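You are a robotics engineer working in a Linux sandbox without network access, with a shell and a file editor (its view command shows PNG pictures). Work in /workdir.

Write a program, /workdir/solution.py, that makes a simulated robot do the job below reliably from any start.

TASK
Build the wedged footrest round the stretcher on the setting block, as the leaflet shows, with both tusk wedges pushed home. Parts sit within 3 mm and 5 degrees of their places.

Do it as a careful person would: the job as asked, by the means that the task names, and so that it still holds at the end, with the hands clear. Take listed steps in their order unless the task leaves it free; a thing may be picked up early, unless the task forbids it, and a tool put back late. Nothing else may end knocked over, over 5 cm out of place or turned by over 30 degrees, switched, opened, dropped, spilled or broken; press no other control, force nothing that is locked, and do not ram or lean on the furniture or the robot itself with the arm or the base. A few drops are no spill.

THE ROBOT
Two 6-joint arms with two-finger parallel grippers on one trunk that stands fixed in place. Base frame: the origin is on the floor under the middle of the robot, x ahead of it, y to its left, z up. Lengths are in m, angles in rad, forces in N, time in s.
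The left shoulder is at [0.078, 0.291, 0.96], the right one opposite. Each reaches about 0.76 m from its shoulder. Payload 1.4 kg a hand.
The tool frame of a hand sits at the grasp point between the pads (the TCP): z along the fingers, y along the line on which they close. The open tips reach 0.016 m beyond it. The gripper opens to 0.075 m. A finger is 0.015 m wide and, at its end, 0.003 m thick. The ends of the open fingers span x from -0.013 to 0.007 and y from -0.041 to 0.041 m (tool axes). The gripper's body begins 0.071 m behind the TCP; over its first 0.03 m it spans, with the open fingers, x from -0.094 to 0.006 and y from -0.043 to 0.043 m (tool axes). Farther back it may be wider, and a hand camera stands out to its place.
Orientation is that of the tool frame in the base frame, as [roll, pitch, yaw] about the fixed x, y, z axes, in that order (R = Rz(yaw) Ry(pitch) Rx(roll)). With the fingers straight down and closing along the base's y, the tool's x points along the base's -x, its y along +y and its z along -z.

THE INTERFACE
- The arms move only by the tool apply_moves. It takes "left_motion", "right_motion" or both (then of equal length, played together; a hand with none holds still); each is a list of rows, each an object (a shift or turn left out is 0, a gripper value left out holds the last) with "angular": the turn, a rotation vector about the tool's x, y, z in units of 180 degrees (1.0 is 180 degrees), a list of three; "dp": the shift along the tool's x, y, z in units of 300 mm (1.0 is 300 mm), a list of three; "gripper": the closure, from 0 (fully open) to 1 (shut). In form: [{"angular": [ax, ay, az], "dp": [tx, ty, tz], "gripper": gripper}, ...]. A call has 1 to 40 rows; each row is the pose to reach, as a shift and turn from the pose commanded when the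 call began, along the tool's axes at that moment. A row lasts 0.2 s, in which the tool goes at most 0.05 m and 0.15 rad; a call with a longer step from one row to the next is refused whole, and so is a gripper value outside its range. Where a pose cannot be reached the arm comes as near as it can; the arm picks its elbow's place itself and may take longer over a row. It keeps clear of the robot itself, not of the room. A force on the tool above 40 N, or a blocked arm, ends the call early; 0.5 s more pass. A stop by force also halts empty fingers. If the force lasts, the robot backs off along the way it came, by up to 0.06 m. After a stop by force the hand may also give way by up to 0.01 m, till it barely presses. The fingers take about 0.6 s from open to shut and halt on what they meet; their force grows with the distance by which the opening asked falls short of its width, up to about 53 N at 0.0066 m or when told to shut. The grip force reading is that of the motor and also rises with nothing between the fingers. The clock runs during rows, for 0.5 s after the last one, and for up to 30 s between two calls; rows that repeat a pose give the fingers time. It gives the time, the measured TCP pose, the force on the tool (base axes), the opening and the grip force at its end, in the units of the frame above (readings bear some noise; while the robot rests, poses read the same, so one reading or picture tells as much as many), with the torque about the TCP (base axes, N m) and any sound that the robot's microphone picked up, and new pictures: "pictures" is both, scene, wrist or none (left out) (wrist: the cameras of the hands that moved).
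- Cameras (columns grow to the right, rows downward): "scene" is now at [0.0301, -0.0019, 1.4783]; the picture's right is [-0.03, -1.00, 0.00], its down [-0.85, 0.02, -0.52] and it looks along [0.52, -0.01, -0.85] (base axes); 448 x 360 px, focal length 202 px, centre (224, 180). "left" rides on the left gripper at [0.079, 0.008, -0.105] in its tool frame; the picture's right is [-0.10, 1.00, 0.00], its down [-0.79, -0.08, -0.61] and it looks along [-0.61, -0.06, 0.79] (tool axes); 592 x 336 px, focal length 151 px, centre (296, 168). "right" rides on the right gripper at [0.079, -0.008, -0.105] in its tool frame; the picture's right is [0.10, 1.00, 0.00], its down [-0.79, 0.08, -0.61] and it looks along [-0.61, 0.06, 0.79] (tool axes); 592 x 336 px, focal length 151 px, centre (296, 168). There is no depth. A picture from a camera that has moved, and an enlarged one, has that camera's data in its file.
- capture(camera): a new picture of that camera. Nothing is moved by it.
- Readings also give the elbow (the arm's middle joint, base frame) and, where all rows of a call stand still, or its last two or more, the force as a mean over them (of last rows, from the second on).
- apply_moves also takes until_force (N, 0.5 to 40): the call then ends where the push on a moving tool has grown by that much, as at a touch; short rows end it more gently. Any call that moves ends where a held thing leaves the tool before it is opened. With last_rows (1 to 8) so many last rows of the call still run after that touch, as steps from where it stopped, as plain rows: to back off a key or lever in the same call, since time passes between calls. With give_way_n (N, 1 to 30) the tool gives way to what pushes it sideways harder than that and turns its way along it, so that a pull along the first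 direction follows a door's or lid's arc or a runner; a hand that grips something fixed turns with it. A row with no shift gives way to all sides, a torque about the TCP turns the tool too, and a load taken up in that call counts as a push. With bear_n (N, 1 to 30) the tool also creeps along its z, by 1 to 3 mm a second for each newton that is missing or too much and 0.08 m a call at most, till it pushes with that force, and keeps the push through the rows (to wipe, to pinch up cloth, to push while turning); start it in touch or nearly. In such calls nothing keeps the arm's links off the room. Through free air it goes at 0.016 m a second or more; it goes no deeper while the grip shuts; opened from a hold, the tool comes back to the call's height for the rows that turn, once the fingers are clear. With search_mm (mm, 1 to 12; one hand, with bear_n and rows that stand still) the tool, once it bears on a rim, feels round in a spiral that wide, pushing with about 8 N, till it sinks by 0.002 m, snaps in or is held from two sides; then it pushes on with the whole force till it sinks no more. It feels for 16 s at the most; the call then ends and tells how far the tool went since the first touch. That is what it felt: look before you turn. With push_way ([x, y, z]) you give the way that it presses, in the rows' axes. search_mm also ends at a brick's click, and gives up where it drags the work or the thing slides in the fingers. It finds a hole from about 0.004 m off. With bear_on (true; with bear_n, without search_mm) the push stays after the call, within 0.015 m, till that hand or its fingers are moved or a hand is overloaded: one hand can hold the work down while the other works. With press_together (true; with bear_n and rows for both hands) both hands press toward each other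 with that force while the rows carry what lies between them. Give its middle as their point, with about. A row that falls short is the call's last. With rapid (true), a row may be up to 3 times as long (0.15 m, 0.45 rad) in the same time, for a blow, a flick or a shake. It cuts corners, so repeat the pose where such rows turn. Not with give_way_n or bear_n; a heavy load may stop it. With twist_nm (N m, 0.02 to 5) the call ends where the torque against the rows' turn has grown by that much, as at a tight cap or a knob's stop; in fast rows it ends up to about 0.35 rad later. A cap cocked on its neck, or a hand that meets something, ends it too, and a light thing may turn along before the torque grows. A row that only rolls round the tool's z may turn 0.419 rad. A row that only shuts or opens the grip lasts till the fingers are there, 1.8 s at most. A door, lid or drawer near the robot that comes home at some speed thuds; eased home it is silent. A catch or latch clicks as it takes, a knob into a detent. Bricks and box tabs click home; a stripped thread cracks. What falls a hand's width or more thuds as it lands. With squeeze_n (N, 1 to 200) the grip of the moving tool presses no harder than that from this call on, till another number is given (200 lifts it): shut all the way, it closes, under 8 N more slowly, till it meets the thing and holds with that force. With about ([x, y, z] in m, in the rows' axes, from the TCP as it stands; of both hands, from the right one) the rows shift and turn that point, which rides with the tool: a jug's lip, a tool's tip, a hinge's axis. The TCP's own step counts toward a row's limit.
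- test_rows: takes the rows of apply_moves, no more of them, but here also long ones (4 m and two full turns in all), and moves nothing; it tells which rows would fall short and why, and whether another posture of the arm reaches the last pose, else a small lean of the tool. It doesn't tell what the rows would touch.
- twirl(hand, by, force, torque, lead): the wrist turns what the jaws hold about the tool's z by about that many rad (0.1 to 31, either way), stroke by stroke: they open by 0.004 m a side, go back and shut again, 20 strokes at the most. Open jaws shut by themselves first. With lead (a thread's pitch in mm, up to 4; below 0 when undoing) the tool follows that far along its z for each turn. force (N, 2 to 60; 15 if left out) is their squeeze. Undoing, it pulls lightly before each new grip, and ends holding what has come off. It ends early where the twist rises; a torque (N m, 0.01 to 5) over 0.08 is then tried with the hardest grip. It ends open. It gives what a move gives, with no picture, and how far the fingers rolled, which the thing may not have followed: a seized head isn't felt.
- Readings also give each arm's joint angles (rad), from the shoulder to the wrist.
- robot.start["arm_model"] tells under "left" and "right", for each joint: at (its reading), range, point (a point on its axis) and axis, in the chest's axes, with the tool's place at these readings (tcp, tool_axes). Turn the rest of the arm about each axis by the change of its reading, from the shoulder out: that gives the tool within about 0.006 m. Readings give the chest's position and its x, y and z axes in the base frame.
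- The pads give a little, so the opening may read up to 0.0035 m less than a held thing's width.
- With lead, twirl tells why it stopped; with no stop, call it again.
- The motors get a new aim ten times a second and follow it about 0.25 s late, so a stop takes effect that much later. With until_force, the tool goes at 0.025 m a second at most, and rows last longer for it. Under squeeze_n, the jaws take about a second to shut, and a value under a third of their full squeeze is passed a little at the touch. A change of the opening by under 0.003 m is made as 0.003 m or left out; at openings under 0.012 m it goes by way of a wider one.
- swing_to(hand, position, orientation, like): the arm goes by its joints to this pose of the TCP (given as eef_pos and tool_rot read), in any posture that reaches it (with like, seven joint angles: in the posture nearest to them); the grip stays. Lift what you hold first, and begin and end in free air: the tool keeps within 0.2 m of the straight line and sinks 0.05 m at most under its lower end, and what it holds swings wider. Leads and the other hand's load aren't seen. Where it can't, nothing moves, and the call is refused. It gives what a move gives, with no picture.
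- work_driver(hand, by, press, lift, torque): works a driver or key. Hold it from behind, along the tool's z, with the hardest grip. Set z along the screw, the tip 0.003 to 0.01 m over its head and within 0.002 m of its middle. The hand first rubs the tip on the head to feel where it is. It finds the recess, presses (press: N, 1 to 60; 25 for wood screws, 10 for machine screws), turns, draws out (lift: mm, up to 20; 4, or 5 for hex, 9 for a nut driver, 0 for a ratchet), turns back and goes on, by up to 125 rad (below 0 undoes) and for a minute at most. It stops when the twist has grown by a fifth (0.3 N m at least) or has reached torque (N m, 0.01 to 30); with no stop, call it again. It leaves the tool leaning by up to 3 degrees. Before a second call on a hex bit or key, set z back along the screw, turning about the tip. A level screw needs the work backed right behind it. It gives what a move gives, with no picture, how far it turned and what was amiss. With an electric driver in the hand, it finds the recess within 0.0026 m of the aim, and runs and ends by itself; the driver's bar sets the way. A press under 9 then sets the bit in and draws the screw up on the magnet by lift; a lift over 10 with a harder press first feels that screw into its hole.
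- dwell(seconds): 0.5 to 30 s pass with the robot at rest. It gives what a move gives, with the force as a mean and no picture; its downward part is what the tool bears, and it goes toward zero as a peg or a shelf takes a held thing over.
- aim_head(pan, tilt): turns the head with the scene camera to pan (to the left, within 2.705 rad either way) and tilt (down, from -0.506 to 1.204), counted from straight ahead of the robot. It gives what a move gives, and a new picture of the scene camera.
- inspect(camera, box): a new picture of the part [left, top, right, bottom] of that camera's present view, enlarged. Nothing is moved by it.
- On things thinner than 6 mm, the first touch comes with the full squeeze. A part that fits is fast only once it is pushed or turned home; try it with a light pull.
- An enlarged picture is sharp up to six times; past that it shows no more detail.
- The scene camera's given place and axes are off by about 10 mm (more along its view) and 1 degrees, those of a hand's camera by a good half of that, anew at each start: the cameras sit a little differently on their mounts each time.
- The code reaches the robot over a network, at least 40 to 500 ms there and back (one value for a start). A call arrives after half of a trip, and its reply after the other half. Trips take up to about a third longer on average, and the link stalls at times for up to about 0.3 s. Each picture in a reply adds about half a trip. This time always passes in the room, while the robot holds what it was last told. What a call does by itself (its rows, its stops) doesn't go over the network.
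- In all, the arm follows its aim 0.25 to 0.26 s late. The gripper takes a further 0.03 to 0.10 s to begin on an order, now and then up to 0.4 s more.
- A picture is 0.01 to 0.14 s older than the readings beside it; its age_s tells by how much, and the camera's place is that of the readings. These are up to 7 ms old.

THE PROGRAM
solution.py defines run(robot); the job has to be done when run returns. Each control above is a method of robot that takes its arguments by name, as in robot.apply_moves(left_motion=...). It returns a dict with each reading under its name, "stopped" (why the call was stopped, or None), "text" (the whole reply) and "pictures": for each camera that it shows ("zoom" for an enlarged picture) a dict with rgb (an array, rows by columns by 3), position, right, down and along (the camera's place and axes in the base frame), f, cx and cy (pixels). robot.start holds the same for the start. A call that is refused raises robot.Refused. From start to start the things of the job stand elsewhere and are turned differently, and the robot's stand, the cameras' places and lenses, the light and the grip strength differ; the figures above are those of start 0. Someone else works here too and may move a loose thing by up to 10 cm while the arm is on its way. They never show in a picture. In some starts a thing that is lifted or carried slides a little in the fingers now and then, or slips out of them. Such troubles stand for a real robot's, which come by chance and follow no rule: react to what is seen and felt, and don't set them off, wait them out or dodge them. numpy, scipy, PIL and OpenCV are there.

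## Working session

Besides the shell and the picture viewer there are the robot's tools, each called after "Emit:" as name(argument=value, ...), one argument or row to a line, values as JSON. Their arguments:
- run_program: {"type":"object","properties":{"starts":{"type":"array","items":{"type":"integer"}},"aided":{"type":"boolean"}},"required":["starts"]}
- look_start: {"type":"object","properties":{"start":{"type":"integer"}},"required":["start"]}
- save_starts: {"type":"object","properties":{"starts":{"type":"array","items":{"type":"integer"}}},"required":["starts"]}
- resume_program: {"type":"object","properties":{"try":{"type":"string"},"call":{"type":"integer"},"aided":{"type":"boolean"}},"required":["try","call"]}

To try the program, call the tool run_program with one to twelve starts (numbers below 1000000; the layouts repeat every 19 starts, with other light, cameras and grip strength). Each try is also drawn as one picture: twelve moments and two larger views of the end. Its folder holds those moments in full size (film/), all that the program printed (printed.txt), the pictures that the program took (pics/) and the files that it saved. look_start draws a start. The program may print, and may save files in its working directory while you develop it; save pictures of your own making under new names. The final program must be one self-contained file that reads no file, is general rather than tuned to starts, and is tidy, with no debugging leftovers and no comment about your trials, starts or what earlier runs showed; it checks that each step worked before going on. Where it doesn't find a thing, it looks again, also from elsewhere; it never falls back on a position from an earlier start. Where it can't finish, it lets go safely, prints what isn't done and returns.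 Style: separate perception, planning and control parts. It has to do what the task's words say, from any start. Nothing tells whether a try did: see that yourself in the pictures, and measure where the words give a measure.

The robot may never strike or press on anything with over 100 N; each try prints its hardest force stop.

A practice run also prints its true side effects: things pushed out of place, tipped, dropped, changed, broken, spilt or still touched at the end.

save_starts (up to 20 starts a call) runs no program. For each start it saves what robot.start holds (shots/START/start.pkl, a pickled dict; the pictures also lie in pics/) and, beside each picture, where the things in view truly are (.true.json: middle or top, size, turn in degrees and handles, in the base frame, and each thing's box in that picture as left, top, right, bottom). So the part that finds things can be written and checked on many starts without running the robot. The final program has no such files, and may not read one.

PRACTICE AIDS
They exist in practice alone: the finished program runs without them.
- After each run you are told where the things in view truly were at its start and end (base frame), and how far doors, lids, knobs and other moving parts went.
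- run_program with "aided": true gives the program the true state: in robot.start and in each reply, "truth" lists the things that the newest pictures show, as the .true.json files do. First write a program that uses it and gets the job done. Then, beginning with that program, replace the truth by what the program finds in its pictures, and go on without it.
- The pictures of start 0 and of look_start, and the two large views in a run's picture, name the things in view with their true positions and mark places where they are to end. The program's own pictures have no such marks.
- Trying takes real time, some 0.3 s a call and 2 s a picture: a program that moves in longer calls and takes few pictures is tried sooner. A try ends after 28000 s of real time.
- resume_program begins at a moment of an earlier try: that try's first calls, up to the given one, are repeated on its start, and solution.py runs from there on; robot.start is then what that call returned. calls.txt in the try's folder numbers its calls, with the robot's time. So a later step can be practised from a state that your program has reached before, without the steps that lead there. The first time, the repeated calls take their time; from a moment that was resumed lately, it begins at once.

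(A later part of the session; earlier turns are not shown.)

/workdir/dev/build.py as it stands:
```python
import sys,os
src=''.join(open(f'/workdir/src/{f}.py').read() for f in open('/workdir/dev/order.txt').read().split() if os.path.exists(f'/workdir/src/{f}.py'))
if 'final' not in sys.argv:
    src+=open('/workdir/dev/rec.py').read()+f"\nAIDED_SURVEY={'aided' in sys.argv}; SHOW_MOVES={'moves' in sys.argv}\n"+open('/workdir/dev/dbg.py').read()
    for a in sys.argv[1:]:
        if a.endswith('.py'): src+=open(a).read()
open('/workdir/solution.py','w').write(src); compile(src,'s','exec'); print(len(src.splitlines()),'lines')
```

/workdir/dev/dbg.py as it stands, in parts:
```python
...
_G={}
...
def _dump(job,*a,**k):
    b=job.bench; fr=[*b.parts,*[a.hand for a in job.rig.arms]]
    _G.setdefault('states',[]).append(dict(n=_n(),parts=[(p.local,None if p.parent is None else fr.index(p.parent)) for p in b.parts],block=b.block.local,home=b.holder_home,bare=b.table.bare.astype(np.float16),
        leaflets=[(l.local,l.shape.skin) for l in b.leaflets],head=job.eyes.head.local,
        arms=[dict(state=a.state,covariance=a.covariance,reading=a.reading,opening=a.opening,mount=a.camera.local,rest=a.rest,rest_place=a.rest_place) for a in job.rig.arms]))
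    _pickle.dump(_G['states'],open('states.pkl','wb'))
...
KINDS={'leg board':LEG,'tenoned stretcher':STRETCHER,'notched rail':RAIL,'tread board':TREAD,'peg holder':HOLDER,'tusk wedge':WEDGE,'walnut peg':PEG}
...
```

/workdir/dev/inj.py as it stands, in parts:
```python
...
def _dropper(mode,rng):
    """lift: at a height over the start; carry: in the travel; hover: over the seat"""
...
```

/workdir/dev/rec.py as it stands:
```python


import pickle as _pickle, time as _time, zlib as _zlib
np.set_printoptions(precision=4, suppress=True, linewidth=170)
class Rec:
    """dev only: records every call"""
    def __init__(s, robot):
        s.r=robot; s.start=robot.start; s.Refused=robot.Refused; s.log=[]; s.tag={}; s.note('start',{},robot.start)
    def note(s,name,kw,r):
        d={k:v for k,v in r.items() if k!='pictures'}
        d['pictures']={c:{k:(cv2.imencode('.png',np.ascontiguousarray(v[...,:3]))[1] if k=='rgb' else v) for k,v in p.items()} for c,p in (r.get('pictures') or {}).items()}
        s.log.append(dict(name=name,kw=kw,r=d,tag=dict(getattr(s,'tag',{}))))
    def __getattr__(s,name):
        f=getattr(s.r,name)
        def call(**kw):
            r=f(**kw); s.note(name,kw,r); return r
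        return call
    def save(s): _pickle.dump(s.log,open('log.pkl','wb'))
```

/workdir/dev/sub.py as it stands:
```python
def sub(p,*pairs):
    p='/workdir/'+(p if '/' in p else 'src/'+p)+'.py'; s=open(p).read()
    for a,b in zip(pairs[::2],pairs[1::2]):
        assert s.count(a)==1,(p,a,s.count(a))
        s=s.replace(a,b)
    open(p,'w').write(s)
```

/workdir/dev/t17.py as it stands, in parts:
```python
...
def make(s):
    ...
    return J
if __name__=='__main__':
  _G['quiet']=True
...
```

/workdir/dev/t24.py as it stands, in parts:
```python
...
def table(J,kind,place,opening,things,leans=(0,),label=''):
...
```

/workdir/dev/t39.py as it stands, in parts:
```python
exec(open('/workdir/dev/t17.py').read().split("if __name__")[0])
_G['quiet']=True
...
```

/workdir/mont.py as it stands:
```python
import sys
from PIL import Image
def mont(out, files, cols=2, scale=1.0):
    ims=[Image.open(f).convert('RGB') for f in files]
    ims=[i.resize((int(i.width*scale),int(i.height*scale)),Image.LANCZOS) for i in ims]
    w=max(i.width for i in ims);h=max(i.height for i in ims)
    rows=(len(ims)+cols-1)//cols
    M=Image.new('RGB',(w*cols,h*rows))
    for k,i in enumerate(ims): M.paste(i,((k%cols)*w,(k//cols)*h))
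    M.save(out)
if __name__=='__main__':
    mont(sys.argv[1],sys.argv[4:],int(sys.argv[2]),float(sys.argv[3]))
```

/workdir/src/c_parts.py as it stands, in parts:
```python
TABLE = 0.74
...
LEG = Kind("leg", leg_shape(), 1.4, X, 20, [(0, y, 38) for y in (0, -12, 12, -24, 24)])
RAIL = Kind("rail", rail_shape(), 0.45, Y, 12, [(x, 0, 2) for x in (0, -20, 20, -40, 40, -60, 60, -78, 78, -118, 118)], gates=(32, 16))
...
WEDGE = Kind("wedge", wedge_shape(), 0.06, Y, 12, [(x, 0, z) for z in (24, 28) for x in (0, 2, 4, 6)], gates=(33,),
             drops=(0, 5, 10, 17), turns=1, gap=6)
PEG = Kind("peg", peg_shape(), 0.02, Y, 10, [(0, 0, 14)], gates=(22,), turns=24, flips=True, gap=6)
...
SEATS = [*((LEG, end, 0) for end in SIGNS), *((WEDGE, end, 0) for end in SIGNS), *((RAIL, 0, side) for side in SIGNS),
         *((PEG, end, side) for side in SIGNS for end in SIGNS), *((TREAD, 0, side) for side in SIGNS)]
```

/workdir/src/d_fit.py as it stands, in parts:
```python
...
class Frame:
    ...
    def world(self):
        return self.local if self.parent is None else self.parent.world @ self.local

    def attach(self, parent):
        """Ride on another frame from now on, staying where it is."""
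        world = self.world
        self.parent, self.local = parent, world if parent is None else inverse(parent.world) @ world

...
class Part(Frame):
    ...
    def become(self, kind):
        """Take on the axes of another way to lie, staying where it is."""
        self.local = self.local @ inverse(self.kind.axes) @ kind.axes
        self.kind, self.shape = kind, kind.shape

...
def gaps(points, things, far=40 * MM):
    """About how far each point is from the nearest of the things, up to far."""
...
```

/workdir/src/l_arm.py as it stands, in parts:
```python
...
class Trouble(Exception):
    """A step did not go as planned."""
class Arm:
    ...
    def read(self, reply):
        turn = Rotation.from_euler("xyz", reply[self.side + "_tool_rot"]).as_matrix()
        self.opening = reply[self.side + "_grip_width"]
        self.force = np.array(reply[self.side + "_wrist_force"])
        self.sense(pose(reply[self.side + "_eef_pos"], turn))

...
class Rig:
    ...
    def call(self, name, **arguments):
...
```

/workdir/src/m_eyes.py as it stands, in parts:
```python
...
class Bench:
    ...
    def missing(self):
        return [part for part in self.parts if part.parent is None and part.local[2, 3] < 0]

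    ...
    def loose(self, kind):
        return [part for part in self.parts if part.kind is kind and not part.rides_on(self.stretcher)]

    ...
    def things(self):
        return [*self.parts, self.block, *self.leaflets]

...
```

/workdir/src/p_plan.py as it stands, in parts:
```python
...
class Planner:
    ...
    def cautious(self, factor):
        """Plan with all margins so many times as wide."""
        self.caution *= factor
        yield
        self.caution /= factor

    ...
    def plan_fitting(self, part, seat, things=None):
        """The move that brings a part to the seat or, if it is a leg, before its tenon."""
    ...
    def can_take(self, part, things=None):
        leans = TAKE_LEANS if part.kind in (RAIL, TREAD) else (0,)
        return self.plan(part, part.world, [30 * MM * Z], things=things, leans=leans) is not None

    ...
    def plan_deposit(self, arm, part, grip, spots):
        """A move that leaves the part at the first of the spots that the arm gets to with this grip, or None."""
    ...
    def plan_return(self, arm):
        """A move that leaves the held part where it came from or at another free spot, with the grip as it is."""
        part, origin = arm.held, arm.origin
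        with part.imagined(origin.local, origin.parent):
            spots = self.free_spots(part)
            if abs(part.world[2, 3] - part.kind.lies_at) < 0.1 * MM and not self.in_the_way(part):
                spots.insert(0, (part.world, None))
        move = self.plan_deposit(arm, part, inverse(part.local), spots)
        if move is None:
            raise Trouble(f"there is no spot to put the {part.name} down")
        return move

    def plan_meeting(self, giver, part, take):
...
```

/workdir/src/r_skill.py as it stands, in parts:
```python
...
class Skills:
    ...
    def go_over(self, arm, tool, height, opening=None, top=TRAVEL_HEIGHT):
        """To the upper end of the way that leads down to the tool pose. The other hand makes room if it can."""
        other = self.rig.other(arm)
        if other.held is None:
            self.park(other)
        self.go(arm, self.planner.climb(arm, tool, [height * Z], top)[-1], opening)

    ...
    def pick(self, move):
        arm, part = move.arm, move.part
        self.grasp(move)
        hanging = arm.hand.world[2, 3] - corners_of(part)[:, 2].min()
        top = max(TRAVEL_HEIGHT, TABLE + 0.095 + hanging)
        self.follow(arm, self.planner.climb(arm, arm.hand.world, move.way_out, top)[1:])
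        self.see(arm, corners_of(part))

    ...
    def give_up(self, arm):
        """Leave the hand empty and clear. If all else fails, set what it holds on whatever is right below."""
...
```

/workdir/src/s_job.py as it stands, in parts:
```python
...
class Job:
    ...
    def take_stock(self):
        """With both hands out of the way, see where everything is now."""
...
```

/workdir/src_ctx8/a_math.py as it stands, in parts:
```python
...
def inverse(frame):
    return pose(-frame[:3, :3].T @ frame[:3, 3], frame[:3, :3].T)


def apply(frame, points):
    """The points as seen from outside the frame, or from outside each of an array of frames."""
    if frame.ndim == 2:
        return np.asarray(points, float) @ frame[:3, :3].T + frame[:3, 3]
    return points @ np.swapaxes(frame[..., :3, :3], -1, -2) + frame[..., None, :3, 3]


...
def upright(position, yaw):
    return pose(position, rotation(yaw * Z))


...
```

```bash
cd /workdir; cat > dev/t40.py <<'E'
exec(open('/workdir/dev/t17.py').read().split("if __name__")[0])
_G['quiet']=True
for s in map(int,sys.argv[1:]):
    rng=np.random.default_rng(s)
    for proper in (WEDGE,PEG):
      for kind in proper.fallen:
        J=make(s%19); b=J.bench; P=J.planner; p=b.loose(proper)[rng.integers(2)]; p.attach(None); c=p.world[:2,3].copy(); p.become(kind); p.tumbled=True
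        for k in range(500):
            p.local=upright((*(c+rng.normal(0,0.04,2)),kind.lies_at),rng.uniform(0,7))
            g=gaps(apply(p.world,p.shape.skin),[t for t in b.things() if t is not p]).min()
            if g>0.002 and p.local[0,3]>0.23: break
        ok=P.can_take(p); alone=P.can_take(p,[p])
        with P.cautious(0.6): ok6=P.can_take(p)
        hold=apply(p.world,kind.holds[0])
        print(s,p.name,proper.fallen.index(kind),np.round(p.world[:2,3],2),ok,ok6,alone,'gap',round(g*1e3),'holdgap',round(gaps(hold[None],[t for t in b.things() if t is not p])[0]*1e3),'hold z',round((hold[2]-TABLE)*1e3,1))
E
python3 -u dev/t40.py 0 1 2 3 4 5 6 7
```

```text
0 wedge 0 [ 0.47 -0.22] True True True gap 7 holdgap 29 hold z 9.5
0 wedge 1 [ 0.49 -0.11] True True True gap 14 holdgap 27 hold z 9.6
0 wedge 2 [0.46 0.01] True True True gap 24 holdgap 39 hold z 9.5
0 wedge 3 [ 0.39 -0.24] True True True gap 17 holdgap 22 hold z 9.5
0 peg 0 [ 0.45 -0.04] True True True gap 2 holdgap 35 hold z 9.4
1 wedge 0 [0.26 0.04] True True True gap 31 holdgap 40 hold z 9.5
1 wedge 1 [ 0.27 -0.19] False False True gap 3 holdgap 12 hold z 9.6
1 wedge 2 [ 0.28 -0.22] True True True gap 11 holdgap 26 hold z 9.5
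1 wedge 3 [ 0.25 -0.17] True True True gap 10 holdgap 40 hold z 9.5
1 peg 0 [ 0.4  -0.06] True True True gap 23 holdgap 31 hold z 9.4
2 wedge 0 [0.35 0.06] False False True gap 4 holdgap 11 hold z 9.5
2 wedge 1 [0.29 0.27] False False True gap 4 holdgap 12 hold z 9.6
2 wedge 2 [0.25 0.24] False False True gap 5 holdgap 24 hold z 9.5
2 wedge 3 [0.37 0.21] False False True gap 38 holdgap 40 hold z 9.5
2 peg 0 [0.24 0.1 ] False False True gap 10 holdgap 40 hold z 9.4
3 wedge 0 [ 0.32 -0.18] True True True gap 40 holdgap 40 hold z 9.5
3 wedge 1 [0.28 0.06] True True True gap 40 holdgap 40 hold z 9.6
3 wedge 2 [0.45 0.05] True True True gap 6 holdgap 33 hold z 9.5
3 wedge 3 [ 0.47 -0.21] True True True gap 8 holdgap 18 hold z 9.5
3 peg 0 [ 0.32 -0.08] True True True gap 40 holdgap 40 hold z 9.4
4 wedge 0 [ 0.3  -0.01] True True True gap 10 holdgap 23 hold z 9.5
4 wedge 1 [ 0.37 -0.07] True True True gap 13 holdgap 26 hold z 9.6
4 wedge 2 [0.46 0.22] False False True gap 8 holdgap 19 hold z 9.5
4 wedge 3 [0.3  0.08] True True True gap 20 holdgap 32 hold z 9.5
4 peg 0 [0.35 0.16] True True True gap 8 holdgap 18 hold z 9.4
5 wedge 0 [ 0.26 -0.14] True True True gap 18 holdgap 34 hold z 9.5
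5 wedge 1 [ 0.32 -0.18] False True True gap 13 holdgap 22 hold z 9.6
5 wedge 2 [0.32 0.11] True True True gap 23 holdgap 31 hold z 9.5
5 wedge 3 [ 0.35 -0.18] False False True gap 5 holdgap 14 hold z 9.5
5 peg 0 [ 0.32 -0.01] False False True gap 5 holdgap 11 hold z 9.4
6 wedge 0 [0.4  0.08] False False True gap 27 holdgap 40 hold z 9.5
6 wedge 1 [ 0.29 -0.12] True True True gap 20 holdgap 34 hold z 9.6
6 wedge 2 [0.4  0.07] False False True gap 6 holdgap 40 hold z 9.5
6 wedge 3 [0.39 0.03] False False True gap 21 holdgap 34 hold z 9.5
6 peg 0 [ 0.34 -0.05] True True True gap 8 holdgap 16 hold z 9.4
7 wedge 0 [ 0.28 -0.24] True True True gap 14 holdgap 29 hold z 9.5
7 wedge 1 [ 0.29 -0.3 ] True True True gap 9 holdgap 38 hold z 9.6
7 wedge 2 [ 0.24 -0.24] True True True gap 40 holdgap 40 hold z 9.5
7 wedge 3 [ 0.34 -0.28] False False True gap 3 holdgap 7 hold z 9.5
7 peg 0 [ 0.33 -0.12] False False True gap 3 holdgap 9 hold z 9.4
```

```bash
cd /workdir; cat > dev/x7.py <<'E'

def _exp(self):
    b,P,S=self.bench,self.planner,self.skills; rng=np.random.default_rng(int(abs(self.rig.robot.start['left_eef_pos'][0])*1e4))
    for kind in [(WEDGE,PEG,RAIL,LEG)[i] for i in rng.permutation(4)]:
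        mode=('lift','carry')[rng.integers(2)]
        c=[p for p in b.loose(kind) if p.world[2,3]>0]
        moves=[m for m in (P.plan_fitting(p,s) for p in c for s in SEATS if s[0] is kind) if m]
        if not moves: continue
        m=min(moves,key=lambda m:m.cost); _G['drop']=_dropper(mode,rng); print('=== CASE',kind.name,mode)
        try:
            S.pick(m); S.go_over(m.arm,m.goal@m.grip,0.09,top=0.96)
        except Trouble as t: print('Trouble',t)
        _G['drop']=None
        for k in range(3):
            P.caution=1 if k<1 else 0.6
            try:
                self.take_stock(); print('=== OK',kind.name,k); break
            except Trouble as t: print('Trouble',t)
        else:
            print('=== FAILED',kind.name)
            for arm in self.rig.arms: S.give_up(arm)
            for p in b.parts: p.doubted=p.tumbled=False
        P.caution=1
        print('=== truth',[(t['centre'],t['yaw'],t['tilt']) for t in self.rig.call('capture',camera='scene')['truth'] if KINDS.get(t['name']) is kind])
        if b.missing(): break
Job.carry_on=_exp
E
head -n 28 dev/x6.py | head -5; python3 dev/build.py moves dev/inj.py dev/x7.py
```

```text
def _exp(self):
    b,P,S=self.bench,self.planner,self.skills; rng=np.random.default_rng(int(abs(self.rig.robot.start['left_eef_pos'][0])*1e4))
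    for kind in (WEDGE,PEG,RAIL,LEG):
        for mode in ('lift','carry'):
            c=[p for p in b.loose(kind) if p.world[2,3]>0]
2686 lines
```

Emit:
run_program(
  starts=[114,115,116,118],
  aided=true,
)

```text
start 114: the program ran to its end; ended at 445 s after 195 calls; force stops 0; side effects: none; picture: runs/028_start114/film.png
truly, at the start (base frame, m): leg board middle [0.512, 0.18, 0.8], turned -86.0 degrees; tusk wedge middle [0.395, 0.027, 0.777], turned -81.0 degrees; notched rail middle [0.507, -0.302, 0.756], turned 4.0 degrees; tread board middle [0.504, 0.277, 0.749], turned -5.0 degrees; leg board middle [0.6, -0.232, 0.8], turned -74.0 degrees; tusk wedge middle [0.43, -0.194, 0.777], turned -81.0 degrees; notched rail middle [0.499, -0.423, 0.756], turned 148.0 degrees; tread board middle [0.492, 0.414, 0.749], turned -4.0 degrees; walnut peg middle [0.401, -0.015, 0.766], turned -81.0 degrees; walnut peg middle [0.408, -0.059, 0.766], turned -81.0 degrees; walnut peg middle [0.416, -0.102, 0.766], turned -81.0 degrees; walnut peg middle [0.423, -0.146, 0.766], turned -81.0 degrees; peg holder middle [0.412, -0.08, 0.749], turned -81.0 degrees; star knob middle [0.446, -0.56, 0.752], turned 90.0 degrees; tenoned stretcher middle [0.551, 0.0, 0.799], turned -90.0 degrees; star knob middle [0.526, -0.56, 0.752], turned 90.0 degrees
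truly, at the end (base frame, m): leg board middle [0.507, 0.179, 0.8], turned -86.0 degrees; tusk wedge middle [0.394, 0.026, 0.777], turned -81.0 degrees; notched rail middle [0.507, -0.302, 0.756], turned 4.0 degrees; tread board middle [0.504, 0.277, 0.749], turned -5.0 degrees; leg board middle [0.6, -0.232, 0.8], turned -74.0 degrees; tusk wedge middle [0.43, -0.194, 0.777], turned -80.0 degrees; notched rail middle [0.499, -0.421, 0.756], turned 149.0 degrees; tread board middle [0.492, 0.414, 0.749], turned -4.0 degrees; walnut peg middle [0.4, -0.016, 0.766], turned -81.0 degrees; walnut peg middle [0.408, -0.059, 0.766], turned 0.0 degrees; walnut peg middle [0.415, -0.102, 0.766], turned -80.0 degrees; walnut peg middle [0.422, -0.146, 0.766], turned -80.0 degrees; star knob middle [0.446, -0.56, 0.752], turned 90.0 degrees; seat slat middle [0.499, -0.633, 0.75], turned 1.0 degrees; star knob middle [0.526, -0.56, 0.752], turned 90.0 degrees; seat slat middle [0.496, -0.704, 0.75], turned 0.0 degrees

start 115: the program ran to its end; ended at 466 s after 186 calls; force stops 0; side effects: none; picture: runs/028_start115/film.png
truly, at the start (base frame, m): leg board middle [0.429, 0.239, 0.8], turned -106.0 degrees; tusk wedge middle [0.338, 0.046, 0.777], turned -95.0 degrees; notched rail middle [0.359, -0.359, 0.756], turned 162.0 degrees; tread board middle [0.41, 0.337, 0.749], turned -3.0 degrees; leg board middle [0.473, -0.19, 0.8], turned -69.0 degrees; tusk wedge middle [0.32, -0.177, 0.777], turned -95.0 degrees; notched rail middle [0.344, -0.264, 0.756], turned 8.0 degrees; tread board middle [0.375, 0.437, 0.749], turned 8.0 degrees; walnut peg middle [0.335, 0.003, 0.766], turned -95.0 degrees; walnut peg middle [0.331, -0.041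, 0.766], turned -95.0 degrees; walnut peg middle [0.327, -0.085, 0.766], turned -95.0 degrees; walnut peg middle [0.324, -0.129, 0.766], turned -95.0 degrees; peg holder middle [0.329, -0.063, 0.749], turned -95.0 degrees; tenoned stretcher middle [0.451, 0.05, 0.799], turned -90.0 degrees
truly, at the end (base frame, m): leg board middle [0.429, 0.239, 0.8], turned -106.0 degrees; tusk wedge middle [0.338, 0.047, 0.777], turned -95.0 degrees; notched rail middle [0.24, 0.007, 0.753], turned -22.0 degrees; tread board middle [0.41, 0.337, 0.749], turned -3.0 degrees; leg board middle [0.473, -0.19, 0.8], turned -69.0 degrees; tusk wedge middle [0.32, -0.177, 0.777], turned -94.0 degrees; notched rail middle [0.344, -0.264, 0.756], turned 8.0 degrees; tread board middle [0.375, 0.437, 0.749], turned 8.0 degrees; walnut peg middle [0.334, 0.003, 0.766], turned -106.0 degrees; walnut peg middle [0.318, -0.05, 0.763], turned -56.0 degrees; walnut peg middle [0.327, -0.084, 0.766], turned -95.0 degrees; walnut peg middle [0.323, -0.128, 0.766], turned -95.0 degrees; star knob middle [0.346, -0.51, 0.752], turned 90.0 degrees; seat slat middle [0.399, -0.583, 0.75], turned 1.0 degrees; seat slat middle [0.396, -0.654, 0.75], turned 0.0 degrees; star knob middle [0.426, -0.51, 0.752], turned 90.0 degrees

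start 116: the program ran to its end; ended at 611 s after 279 calls; force stops 0; side effects: none; picture: runs/028_start116/film.png
truly, at the start (base frame, m): leg board middle [0.296, 0.306, 0.8], turned -84.0 degrees; tusk wedge middle [0.276, 0.199, 0.777], turned -78.0 degrees; notched rail middle [0.343, -0.167, 0.756], turned 8.0 degrees; tread board middle [0.315, 0.37, 0.749], turned -1.0 degrees; leg board middle [0.448, -0.079, 0.8], turned -99.0 degrees; tusk wedge middle [0.321, -0.02, 0.777], turned -78.0 degrees; notched rail middle [0.477, -0.232, 0.756], turned -1.0 degrees; tread board middle [0.399, 0.516, 0.749], turned 4.0 degrees; walnut peg middle [0.285, 0.157, 0.766], turned -78.0 degrees; walnut peg middle [0.294, 0.114, 0.766], turned -78.0 degrees; walnut peg middle [0.303, 0.071, 0.766], turned -78.0 degrees; walnut peg middle [0.312, 0.028, 0.766], turned -78.0 degrees; star knob middle [0.296, -0.46, 0.752], turned 90.0 degrees; tenoned stretcher middle [0.401, 0.1, 0.799], turned -90.0 degrees; star knob middle [0.376, -0.46, 0.752], turned 90.0 degrees; peg holder middle [0.298, 0.092, 0.749], turned -78.0 degrees
truly, at the end (base frame, m): leg board middle [0.296, 0.306, 0.8], turned -84.0 degrees; tusk wedge middle [0.278, 0.201, 0.777], turned -79.0 degrees; notched rail middle [0.343, -0.167, 0.756], turned 8.0 degrees; tread board middle [0.315, 0.37, 0.749], turned -1.0 degrees; leg board middle [0.448, -0.203, 0.8], turned -84.0 degrees; tusk wedge middle [0.321, -0.019, 0.777], turned -79.0 degrees; notched rail middle [0.336, 0.095, 0.756], turned 99.0 degrees; tread board middle [0.399, 0.516, 0.749], turned 4.0 degrees; walnut peg middle [0.286, 0.158, 0.766], turned -79.0 degrees; walnut peg middle [0.294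, 0.115, 0.766], turned -79.0 degrees; walnut peg middle [0.303, 0.072, 0.766], turned -79.0 degrees; walnut peg middle [0.312, 0.029, 0.766], turned -179.0 degrees; star knob middle [0.296, -0.46, 0.752], turned 90.0 degrees; seat slat middle [0.349, -0.533, 0.75], turned 0.0 degrees; seat slat middle [0.346, -0.604, 0.75], turned 0.0 degrees; star knob middle [0.376, -0.46, 0.752], turned 90.0 degrees

start 118: the program ran to its end; ended at 877 s after 434 calls; force stops 0; side effects: none; picture: runs/028_start118/film.png
truly, at the start (base frame, m): leg board middle [0.439, 0.296, 0.8], turned -100.0 degrees; tusk wedge middle [0.399, 0.211, 0.777], turned -99.0 degrees; notched rail middle [0.437, -0.224, 0.756], turned 165.0 degrees; tread board middle [0.42, 0.393, 0.749], turned -8.0 degrees; leg board middle [0.605, -0.112, 0.8], turned -61.0 degrees; tusk wedge middle [0.364, -0.01, 0.777], turned -99.0 degrees; notched rail middle [0.463, -0.335, 0.756], turned -173.0 degrees; tread board middle [0.437, 0.497, 0.749], turned 179.0 degrees; walnut peg middle [0.392, 0.168, 0.766], turned -99.0 degrees; walnut peg middle [0.385, 0.125, 0.766], turned -99.0 degrees; walnut peg middle [0.378, 0.081, 0.766], turned -99.0 degrees; walnut peg middle [0.371, 0.038, 0.766], turned -99.0 degrees; peg holder middle [0.382, 0.103, 0.749], turned -99.0 degrees; tenoned stretcher middle [0.501, 0.1, 0.799], turned -90.0 degrees
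truly, at the end (base frame, m): leg board middle [0.412, 0.3, 0.8], turned -99.0 degrees; tusk wedge middle [0.391, 0.2, 0.777], turned -91.0 degrees; notched rail middle [0.437, -0.224, 0.756], turned 165.0 degrees; tread board middle [0.42, 0.393, 0.749], turned -8.0 degrees; leg board middle [0.609, -0.114, 0.8], turned -56.0 degrees; tusk wedge middle [0.388, -0.021, 0.777], turned -90.0 degrees; notched rail middle [0.303, 0.105, 0.756], turned -87.0 degrees; tread board middle [0.437, 0.497, 0.749], turned 179.0 degrees; walnut peg middle [0.39, 0.16, 0.766], turned -116.0 degrees; walnut peg middle [0.389, 0.116, 0.766], turned -91.0 degrees; walnut peg middle [0.389, 0.072, 0.766], turned -91.0 degrees; walnut peg middle [0.388, 0.028, 0.766], turned -91.0 degrees; star knob middle [0.396, -0.46, 0.752], turned 90.0 degrees; seat slat middle [0.449, -0.533, 0.75], turned 1.0 degrees; seat slat middle [0.446, -0.604, 0.75], turned 0.0 degrees; star knob middle [0.476, -0.46, 0.752], turned 90.0 degrees
```

```bash
cd /workdir; for d in runs/028_*; do echo "## $d"; grep -E '===|Trouble|Error|INJECT|contest|sought|>> (stand_up|shift|seek)|END|File' $d/dbg.txt | cut -c1-260; done
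```

```text
## runs/028_start114
=== CASE wedge lift
[35] INJECT drop wedge row 0 of 5 [389.  33. 812.]
Trouble injected: the held thing left the tool
[50] >> seek wedge
[50] contest wedge 50 [36.  1.] kind 0 [388.  35. 777.] tilt 3 (2s)
[55] contest wedge 41 [162.32   0.99] kind 0 [390.  34. 776.] tilt 0 (3s)
   sought wedge tumbled False peg holder [[394, 26, 777, -81.0, 0], [430, -194, 777, -80.0, 0]]
=== OK wedge 0
=== truth [([0.394, 0.026, 0.777], -81.0, 0), ([0.43, -0.194, 0.777], -80.0, 0)]
=== CASE leg lift
[65] INJECT drop leg row 2 of 5 [509. 188. 826.]
Trouble injected: the held thing left the tool
[78] >> seek leg
[78] contest leg 20 [486.15   0.98] kind 0 [504. 186. 801.] tilt 0 (4s)
[83] contest leg 8 [1241.04    0.92] kind 0 [506. 186. 800.] tilt 0 (2s)
   sought leg tumbled False None [[507, 179, 800, -86.0, 0], [600, -232, 800, -74.0, 0]]
=== OK leg 0
=== truth [([0.507, 0.179, 0.8], -86.0, 0), ([0.6, -0.232, 0.8], -74.0, 0)]
=== CASE rail lift
[93] INJECT drop rail row 0 of 7 [ 487. -418.  782.]
Trouble injected: the held thing left the tool
[108] >> seek rail
[108] contest rail 26 [454.64   0.98] kind 0 [ 478. -407.  772.] tilt 2 (4s)
[113] contest rail 20 [664.99   0.98] kind 0 [ 488. -416.  756.] tilt 0 (3s)
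   sought rail tumbled False None [[507, -302, 756, 4.0, 0], [499, -421, 756, 149.0, 0]]
=== OK rail 0
=== truth [([0.507, -0.302, 0.756], 4.0, 0), ([0.499, -0.421, 0.756], 149.0, 0)]
=== CASE peg lift
[124] INJECT drop peg row 0 of 6 [401. -53. 802.]
Trouble injected: the held thing left the tool
[139] >> seek peg
[139] contest peg 23 [65.  1.] kind 1 [480. -62. 747.] tilt 90 (1s)
[144] contest peg 4 [163.   1.] kind 1 [481. -63. 745.] tilt 91 (1s)
   sought peg tumbled True None [[400, -16, 766, -80.0, 0], [487, -68, 745, 13.0, 90], [415, -102, 766, -80.0, 0], [422, -146, 766, -80.0, 0]]
[144] >> stand_up   
=== OK peg 0
=== truth [([0.4, -0.016, 0.766], -81.0, 0), ([0.408, -0.059, 0.766], 0.0, 180), ([0.415, -0.102, 0.766], -80.0, 0), ([0.422, -0.146, 0.766], -80.0, 0)]
END 195 492
## runs/028_start115
=== CASE wedge carry
[37] INJECT drop wedge row 1 of 8 [ 325. -182.  873.]
Trouble injected: the held thing left the tool
[50] >> seek wedge
[50] contest wedge 56 [81.  1.] kind 3 [ 321. -225.  764.] tilt 83 (4s)
[55] contest wedge 41 [336.57   0.97] kind 1 [ 329. -229.  746.] tilt 90 (4s)
   sought wedge tumbled True None [[338, 46, 777, -95.0, 0], [322, -223, 748, -163.0, 90]]
[55] >> stand_up   
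=== OK wedge 0
=== truth [([0.338, 0.047, 0.777], -95.0, 0), ([0.32, -0.177, 0.777], -94.0, 0)]
=== CASE rail carry
[116] INJECT drop rail row 20 of 22 [ 367. -368.  898.]
Trouble injected: the held thing left the tool
[129] >> seek rail
[129] contest rail 38 [274.35   0.68] kind 0 [402.  41. 853.] tilt 18 (4s)
[134] contest rail 1 [55.28  0.53] kind 0 [401.  36. 842.] tilt 33 (1s)
[142] contest rail 38 [49.    0.72] kind 1 [ 598. -183.  742.] tilt 78 (2s)
[147] contest rail 20 [190.11   0.65] kind 0 [ 592. -146.  738.] tilt 30 (3s)
[155] contest rail 41 [212.99   0.74] kind 2 [ 538. -195.  876.] tilt 138 (3s)
[160] contest rail 13 [164.32   0.58] kind 2 [ 527. -171.  878.] tilt 143 (3s)
[168] contest rail 35 [45.81  0.86] kind 0 [492.  49. 839.] tilt 6 (1s)
[173] contest rail 1 [0 0] kind 0 [      0.       0. -100000.] tilt 0 (1s)
[181] contest rail 41 [130.27   0.68] kind 2 [ 469. -166.  886.] tilt 151 (3s)
[186] contest rail 11 [0 0] kind 2 [      0.       0. -100000.] tilt 180 (1s)
Trouble a rail is not to be seen
  File "solution.py", line 2624, in run
  File "solution.py", line 2520, in run
  File "solution.py", line 2492, in build
  File "solution.py", line 2677, in _exp
    self.take_stock(); print('=== OK',kind.name,k); break
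  File "solution.py", line 2560, in g
  File "solution.py", line 2615, in _dump
AttributeError: 'NoneType' object has no attribute 'astype'
END 186 614
## runs/028_start116
=== CASE leg lift
[34] INJECT drop leg row 2 of 5 [442. -75. 826.]
Trouble injected: the held thing left the tool
[47] >> seek leg
[47] contest leg 21 [375.   1.] kind 0 [440. -75. 802.] tilt 0 (8s)
[52] contest leg 7 [1103.16    0.96] kind 0 [442. -75. 800.] tilt 0 (2s)
   sought leg tumbled False None [[296, 306, 800, -84.0, 0], [447, -79, 800, -99.0, 0]]
=== OK leg 0
=== truth [([0.296, 0.306, 0.8], -84.0, 0), ([0.447, -0.079, 0.8], -99.0, 0)]
=== CASE rail carry
[64] INJECT drop rail row 18 of 19 [ 471. -228.  897.]
Trouble injected: the held thing left the tool
[77] >> seek rail
[77] contest rail 36 [275.1    0.99] kind 0 [331. 100. 758.] tilt 2 (5s)
[82] contest rail 7 [652.4    0.97] kind 0 [332. 101. 757.] tilt 0 (2s)
   sought rail tumbled False None [[343, -167, 756, 8.0, 0], [336, 95, 756, 99.0, 0]]
[82] >> seek tread
[82] contest tread 10 [467.01   1.  ] kind 0 [400. 522. 750.] tilt 0 (2s)
[87] contest tread 1 [808.29   0.99] kind 0 [401. 524. 749.] tilt 1 (1s)
   sought tread tumbled False None [[315, 370, 749, -1.0, 0], [399, 516, 749, 4.0, 0]]
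=== OK rail 0
=== truth [([0.343, -0.167, 0.756], 8.0, 0), ([0.336, 0.095, 0.756], 99.0, 0)]
=== CASE wedge carry
[99] INJECT drop wedge row 8 of 11 [274. 205. 874.]
Trouble injected: the held thing left the tool
[112] >> seek wedge
[112] contest wedge 50 [77.65  0.99] kind 1 [331. -60. 772.] tilt 93 (2s)
[117] contest wedge 44 [360.63   0.99] kind 4 [341. -60. 746.] tilt 90 (4s)
   sought wedge tumbled True None [[346, -65, 746, 88.0, 90], [321, -20, 777, -78.0, 0]]
Trouble the fallen wedge can't be picked up
[126] >> shift leg 
[152] >> stand_up   
=== OK wedge 1
=== truth [([0.278, 0.201, 0.777], -79.0, 0), ([0.321, -0.019, 0.777], -79.0, 0)]
=== CASE peg carry
[216] INJECT drop peg row 8 of 10 [307.  34. 883.]
Trouble injected: the held thing left the tool
[229] >> seek peg
[229] contest peg 23 [56.  1.] kind 0 [418. 177. 840.] tilt 2 (1s)
[234] contest peg 4 [142.   1.] kind 0 [425. 179. 829.] tilt 0 (1s)
   sought peg tumbled True None [[286, 158, 766, -79.0, 0], [294, 115, 766, -79.0, 0], [303, 72, 766, -79.0, 0], [427, 174, 828, -86.0, 0]]
[234] >> shift peg 
=== OK peg 0
=== truth [([0.286, 0.158, 0.766], -79.0, 0), ([0.294, 0.115, 0.766], -79.0, 0), ([0.303, 0.072, 0.766], -79.0, 0), ([0.312, 0.029, 0.766], -179.0, 0)]
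END 279 722
## runs/028_start118
=== CASE peg carry
[37] INJECT drop peg row 1 of 6 [384. 167. 881.]
Trouble injected: the held thing left the tool
[50] >> seek peg
[50] contest peg 24 [35.  1.] kind 1 [420. 156. 768.] tilt 105 (1s)
[55] contest peg 10 [174.86   0.99] kind 1 [430. 162. 746.] tilt 89 (1s)
   sought peg tumbled True None [[438, 163, 745, -107.0, 90], [385, 125, 766, -99.0, 0], [378, 82, 766, -99.0, 0], [371, 38, 766, -99.0, 0]]
[55] >> shift peg holder 
[79] >> stand_up   
=== OK peg 0
=== truth [([0.386, 0.169, 0.766], -116.0, 0), ([0.384, 0.125, 0.766], -91.0, 0), ([0.384, 0.081, 0.766], -91.0, 0), ([0.383, 0.037, 0.766], -91.0, 0)]
=== CASE leg lift
[142] INJECT drop leg row 0 of 5 [429. 296. 827.]
Trouble injected: the held thing left the tool
[155] >> seek leg
[155] contest leg 22 [1015.87    0.98] kind 0 [404. 301. 798.] tilt 0 (4s)
[160] contest leg 4 [1219.14    0.96] kind 0 [403. 299. 801.] tilt 0 (1s)
   sought leg tumbled False None [[412, 300, 800, -99.0, 0], [605, -112, 800, -61.0, 0]]
=== OK leg 0
=== truth [([0.412, 0.3, 0.8], -99.0, 0), ([0.605, -0.112, 0.8], -61.0, 0)]
=== CASE wedge carry
[173] INJECT drop wedge row 14 of 36 [378. 211. 874.]
Trouble injected: the held thing left the tool
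[186] >> seek wedge
[186] contest wedge 56 [106.98   0.98] kind 2 [427. 185. 767.] tilt 90 (3s)
[191] contest wedge 40 [412.19   0.97] kind 2 [440. 190. 745.] tilt 87 (4s)
   sought wedge tumbled True None [[447, 191, 748, -170.0, 90], [381, -12, 777, -91.0, 0]]
[191] >> shift peg holder 
Trouble the fallen wedge can't be picked up
Trouble the fallen wedge can't be picked up
[234] >> stand_up   
Trouble there is no spot to put the wedge down
=== FAILED wedge
=== truth [([0.334, 0.039, 0.748], -45.0, 90), ([0.391, -0.012, 0.777], -83.0, 0)]
=== CASE rail carry
[287] INJECT drop rail row 11 of 18 [ 463. -338.  898.]
Trouble injected: the held thing left the tool
[300] >> seek rail
[300] contest rail 32 [456.42   0.99] kind 1 [ 551. -110.  746.] tilt 91 (4s)
[305] contest rail 19 [770.64   0.97] kind 1 [ 551. -110.  746.] tilt 91 (3s)
   sought rail tumbled True None [[437, -224, 756, 165.0, 0], [555, -109, 746, -133.0, 90]]
[305] >> seek wedge
[305] contest wedge 52 [104.64   0.99] kind 2 [328.  36. 744.] tilt 94 (2s)
[310] contest wedge 37 [350.19   0.95] kind 1 [327.  36. 749.] tilt 90 (3s)
   sought wedge tumbled True None [[334, 39, 748, -45.0, 90], [391, -12, 777, -83.0, 0]]
[310] >> shift peg holder 
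[335] >> stand_up   
[388] >> stand_up   
=== OK rail 0
=== truth [([0.437, -0.224, 0.756], 165.0, 0), ([0.303, 0.105, 0.756], -87.0, 0)]
END 434 1046
```

```bash
cd /workdir; ls runs/028_start115/map*; python3 mont.py v/a.png 1 0.9 runs/028_start115/map_0129.jpg runs/028_start115/map_0142.jpg runs/028_start115/map_0155.jpg; sed -n '/\[234\] >> stand_up/,/=== FAILED/p' runs/028_start118/dbg.txt | cut -c1-220
```

```text
runs/028_start115/map_0015.jpg
runs/028_start115/map_0050.jpg
runs/028_start115/map_0129.jpg
runs/028_start115/map_0141.jpg
runs/028_start115/map_0154.jpg
runs/028_start115/map_0167.jpg
runs/028_start115/map_0180.jpg
[234] >> stand_up   
[236] look l hand[ 0.8  0.2 -0.1 -0.2  0.1  0. ] str:0.98/115 peg:1.00/61 leg:0.92/109 peg:1.00/23 peg:1.00/23 wed:1.00/93 | leg[-1.7 -0.1  0.   0.   0.  -0.8] wed[ 0.1 -1.9 -1.2 -4.6 -1.  -0.7]  (0.9s)
[237]   move l err[-1.  -0.5  1.6  0.4 -0.3  0.1] lag[ 0.6  0.3 -1.  -0.3  0.2 -0.1]
[238] look l hand[-0.8 -1.   0.  -0.   0.1 -0.1] str:0.68/20 peg:1.00/58 peg:1.00/21 wed:0.98/72 | str[ 0.   1.5  0.   0.   0.  -0.1] wed[ 1.2  0.4  0.2  1.5 -0.9  0.6]  (0.8s)
[239]   move l err[ 0.7 -0.   0.4 -0.8 -0.1 -0.3] lag[ 0.2  0.3 -1.2  0.2  0.2  0.1]
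[240]   move l err[ 0.3 -0.1  2.9  0.   0.2  0. ] lag[-0.   0.3 -3.   0.2  0.1  0.1]
[241]   move l err[ 0.3  0.5  2.5 -0.1 -0.   0.1] lag[-0.2  0.1 -4.5  0.2  0.1  0. ]
[242] opening 0 [0.011]
[243]   move l err[-0.8  0.3 -3.  -0.   0.2  0.1] lag[ 0.5 -0.2  1.8  0.  -0.1 -0. ]
[244]   move l err[-0.8  0.7 -0.5  0.2  0.5 -0.2] lag[ 1.  -0.6  2.1 -0.1 -0.4  0.1]
[245]   move l err[-0.2 -0.2 -1.8 -0.1 -0.   0.1] lag[ 1.1 -0.5  3.2 -0.1 -0.4  0.1]
[246]   move l err[-0.1 -1.2 -1.1 -0.1  0.   0.1] lag[ 1.2  0.2  3.8  0.  -0.4 -0. ]
[247] look l hand[-0.1  0.5  0.3  0.  -0.1  0. ] str:0.97/296 leg:1.00/173 wed:0.98/39 | wed[-1.4 -0.3  0.1 -0.2  0.6  0.2]  (0.8s)
[249] look l hand[0. 0. 0. 0. 0. 0.] wed:0.94/40 |   (0.9s)
[251]   move r err[ 0.2 -1.7 -0.4 -0.4  0.2 -0.3] lag[-0.1  1.   0.2  0.2 -0.1  0.2]
[253] look r hand[-0.4 -0.6 -0.5 -0.1  0.1  0.1] str:1.00/126 peg:1.00/25 leg:1.00/11 wed:0.97/112 wed:1.00/22 | wed[ 3.   1.5 -3.1 -1.8  1.9  0.5]  (1.9s)
[254]   move r err[-0.3  0.   4.6  0.5 -0.3  0.2] lag[ 0.   1.  -2.5 -0.   0.   0.1]
[255]   move r err[-0.5  0.7 -0.1  0.3 -0.1  0.1] lag[ 0.3  0.6 -2.5 -0.2  0.1 -0. ]
[257] look r hand[-0.   0.1 -0.9 -0.1  0.   0.1] str:1.00/115 peg:1.00/25 wed:0.94/118 wed:1.00/22 |   (2.1s)
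[258]   move r err[ 0.2  1.2 -2.8 -0.4  0.4 -0.1] lag[ 0.2 -0.1 -0.8  0.  -0.1  0.1]
[259]   move r err[ 0.8  0.  -0.4  0.  -0.3  0. ] lag[-0.3 -0.1 -0.5  0.   0.   0. ]
[260]   move r err[-0.5  1.1 -0.9 -0.1  0.1  0.4] lag[ 0.  -0.8  0.   0.1 -0.  -0.2]
[261] opening 0 [0.011]
[262] opening 0.020999999999999998 [0.0209]
[263]   move l err[-0.6 -0.2 -4.3 -0.2  0.2  0.2] lag[ 0.4  0.1  2.6  0.1 -0.1 -0.1]
[265] look r hand[0. 0. 0. 0. 0. 0.] wed:1.00/61 | wed[ 1.4 -0.  -3.2  0.2 -1.  -0. ]  (1.0s)
Trouble there is no spot to put the wedge down
=== FAILED wedgeTraceback (most recent call last):
  File "/workdir/mont.py", line 12, in <module>
    mont(sys.argv[1],sys.argv[4:],int(sys.argv[2]),float(sys.argv[3]))
    ~~~~^^^^^^^^^^^^^^^^^^^^^^^^^^^^^^^^^^^^^^^^^^^^^^^^^^^^^^^^^^^^^^
  File "/workdir/mont.py", line 4, in mont
    ims=[Image.open(f).convert('RGB') for f in files]
         ~~~~~~~~~~^^^
    fp = builtins.open(filename, "rb")
FileNotFoundError: [Errno 2] No such file or directory: 'runs/028_start115/map_0142.jpg'
```

```bash
cd /workdir; python3 mont.py v/a.png 2 0.9 runs/028_start115/map_0129.jpg runs/028_start115/map_0141.jpg runs/028_start115/map_0154.jpg runs/028_start115/map_0167.jpg; sed -n '/=== CASE rail/,/Trouble a rail/p' runs/028_start115/dbg.txt | grep -v move | cut -c1-200 | head -30; ls runs/028_start115/film
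```

```text
=== CASE rail carry
[107] look r hand[-0.3 -0.   0.5  0.1 -0.1  0. ] peg:0.97/41 leg:0.98/169 rai:1.00/86 rai:0.97/121 wed:1.00/12 | rai[ 1.3 -0.5  0.   0.   0.  -0.4]  (0.8s)
[109] look r hand[ 0.1  0.1  0.4 -0.  -0.   0.1] peg:1.00/42 leg:0.99/104 rai:1.00/92 rai:0.99/139 |   (1.0s)
[113] opening 0 [0.0113]
[116] look r hand[-0.4  0.4  0.3  0.  -0.   0. ] str:0.94/89 peg:0.97/39 leg:0.98/131 rai:1.00/79 rai:0.95/89 wed:1.00/38 |   (0.9s)
[116] INJECT drop rail row 20 of 22 [ 367. -368.  898.]
Trouble injected: the held thing left the tool
[118] >> take_stock
[118] >> retire left
[118] >> retire right
[119] opening 0 [0.0]
[129] map None
[129] >> seek rail
[129] contest rail 38 [274.35   0.68] kind 0 [402.  41. 853.] tilt 18 (4s)
[132] look l hand[-0.  -0.2  0.7 -0.1 -0.1  0. ] str:1.00/132 peg:0.96/63 leg:0.97/98 leg:0.98/105 rai:0.97/78 peg:0.41/8 peg:1.00/9 peg:1.00/7 wed:0.91/10 wed:0.81/26 |   (0.8s)
[134] contest rail 1 [55.28  0.53] kind 0 [401.  36. 842.] tilt 33 (1s)
[136] look l hand[ 0.3  0.4  0.5 -0.   0.   0.1] str:0.97/90 peg:0.85/24 leg:0.98/49 leg:0.98/143 rai:1.00/2 tre:1.00/70 wed:0.94/12 |   (0.8s)
[141] map left
[142] contest rail 38 [49.    0.72] kind 1 [ 598. -183.  742.] tilt 78 (2s)
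[145] look r hand[-0.2  0.2  0.2  0.   0.  -0. ] str:1.00/50 leg:0.99/116 rai:0.99/85 |   (0.8s)
[147] contest rail 20 [190.11   0.65] kind 0 [ 592. -146.  738.] tilt 30 (3s)
[149] look r hand[ 0.2 -0.2 -0.  -0.1 -0.  -0.1] str:1.00/13 peg:0.98/74 leg:0.97/165 rai:0.96/106 wed:1.00/3 wed:1.00/13 |   (0.6s)
[154] map right
[155] contest rail 41 [212.99   0.74] kind 2 [ 538. -195.  876.] tilt 138 (3s)
[158] look r hand[ 0.1  0.2  0.6  0.  -0.   0. ] str:1.00/157 leg:0.96/214 rai:1.00/60 |   (0.7s)
[160] contest rail 13 [164.32   0.58] kind 2 [ 527. -171.  878.] tilt 143 (3s)
[162] look l hand[-0.6 -0.   0.1 -0.1 -0.   0. ] str:1.00/14 tre:1.00/124 leg:0.91/81 tre:1.00/75 |   (0.6s)
[167] map left
[168] contest rail 35 [45.81  0.86] kind 0 [492.  49. 839.] tilt 6 (1s)
[171] look r hand[-0.2  0.1 -0.3  0.1 -0.1 -0. ] str:1.00/144 leg:0.98/111 tre:0.87/24 leg:0.95/163 tre:1.00/19 |   (0.6s)
00_0s.png
01_43s.png
02_66s.png
03_84s.png
04_114s.png
05_137s.png
06_168s.png
07_194s.png
08_230s.png
09_312s.png
10_386s.png
11_466s.png
```

View /workdir/runs/028_start115/film.png

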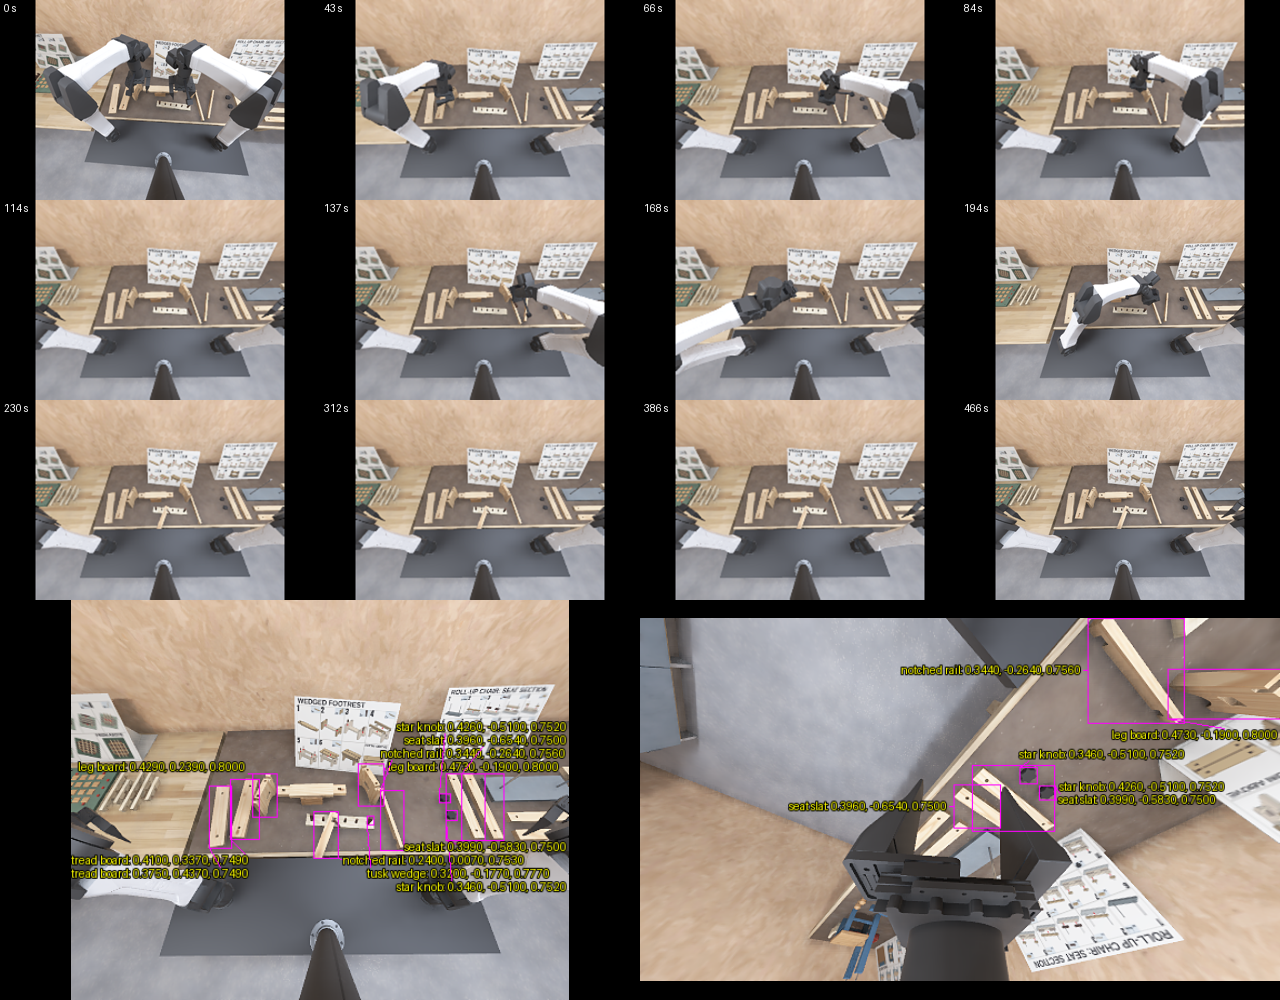

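```bash
cd /workdir; python3 - <<'E'
exec(open('dev/sub.py').read())
sub('p_plan','''        move = self.plan_deposit(arm, part, inverse(part.local), spots)
        if move is None:
            raise Trouble(f"there is no spot to put the {part.name} down")
        return move
''','''        for factor in (1, 0.6, 0.2):
            with self.cautious(factor):
                move = self.plan_deposit(arm, part, inverse(part.local), spots)
            if move:
                return move
        raise Trouble(f"there is no spot to put the {part.name} down")
''')
sub('dev/dbg','bare=b.table.bare.astype(np.float16)','bare=None if b.table.bare is None else b.table.bare.astype(np.float16)')
E
python3 dev/build.py moves
```

```text
2635 lines
```

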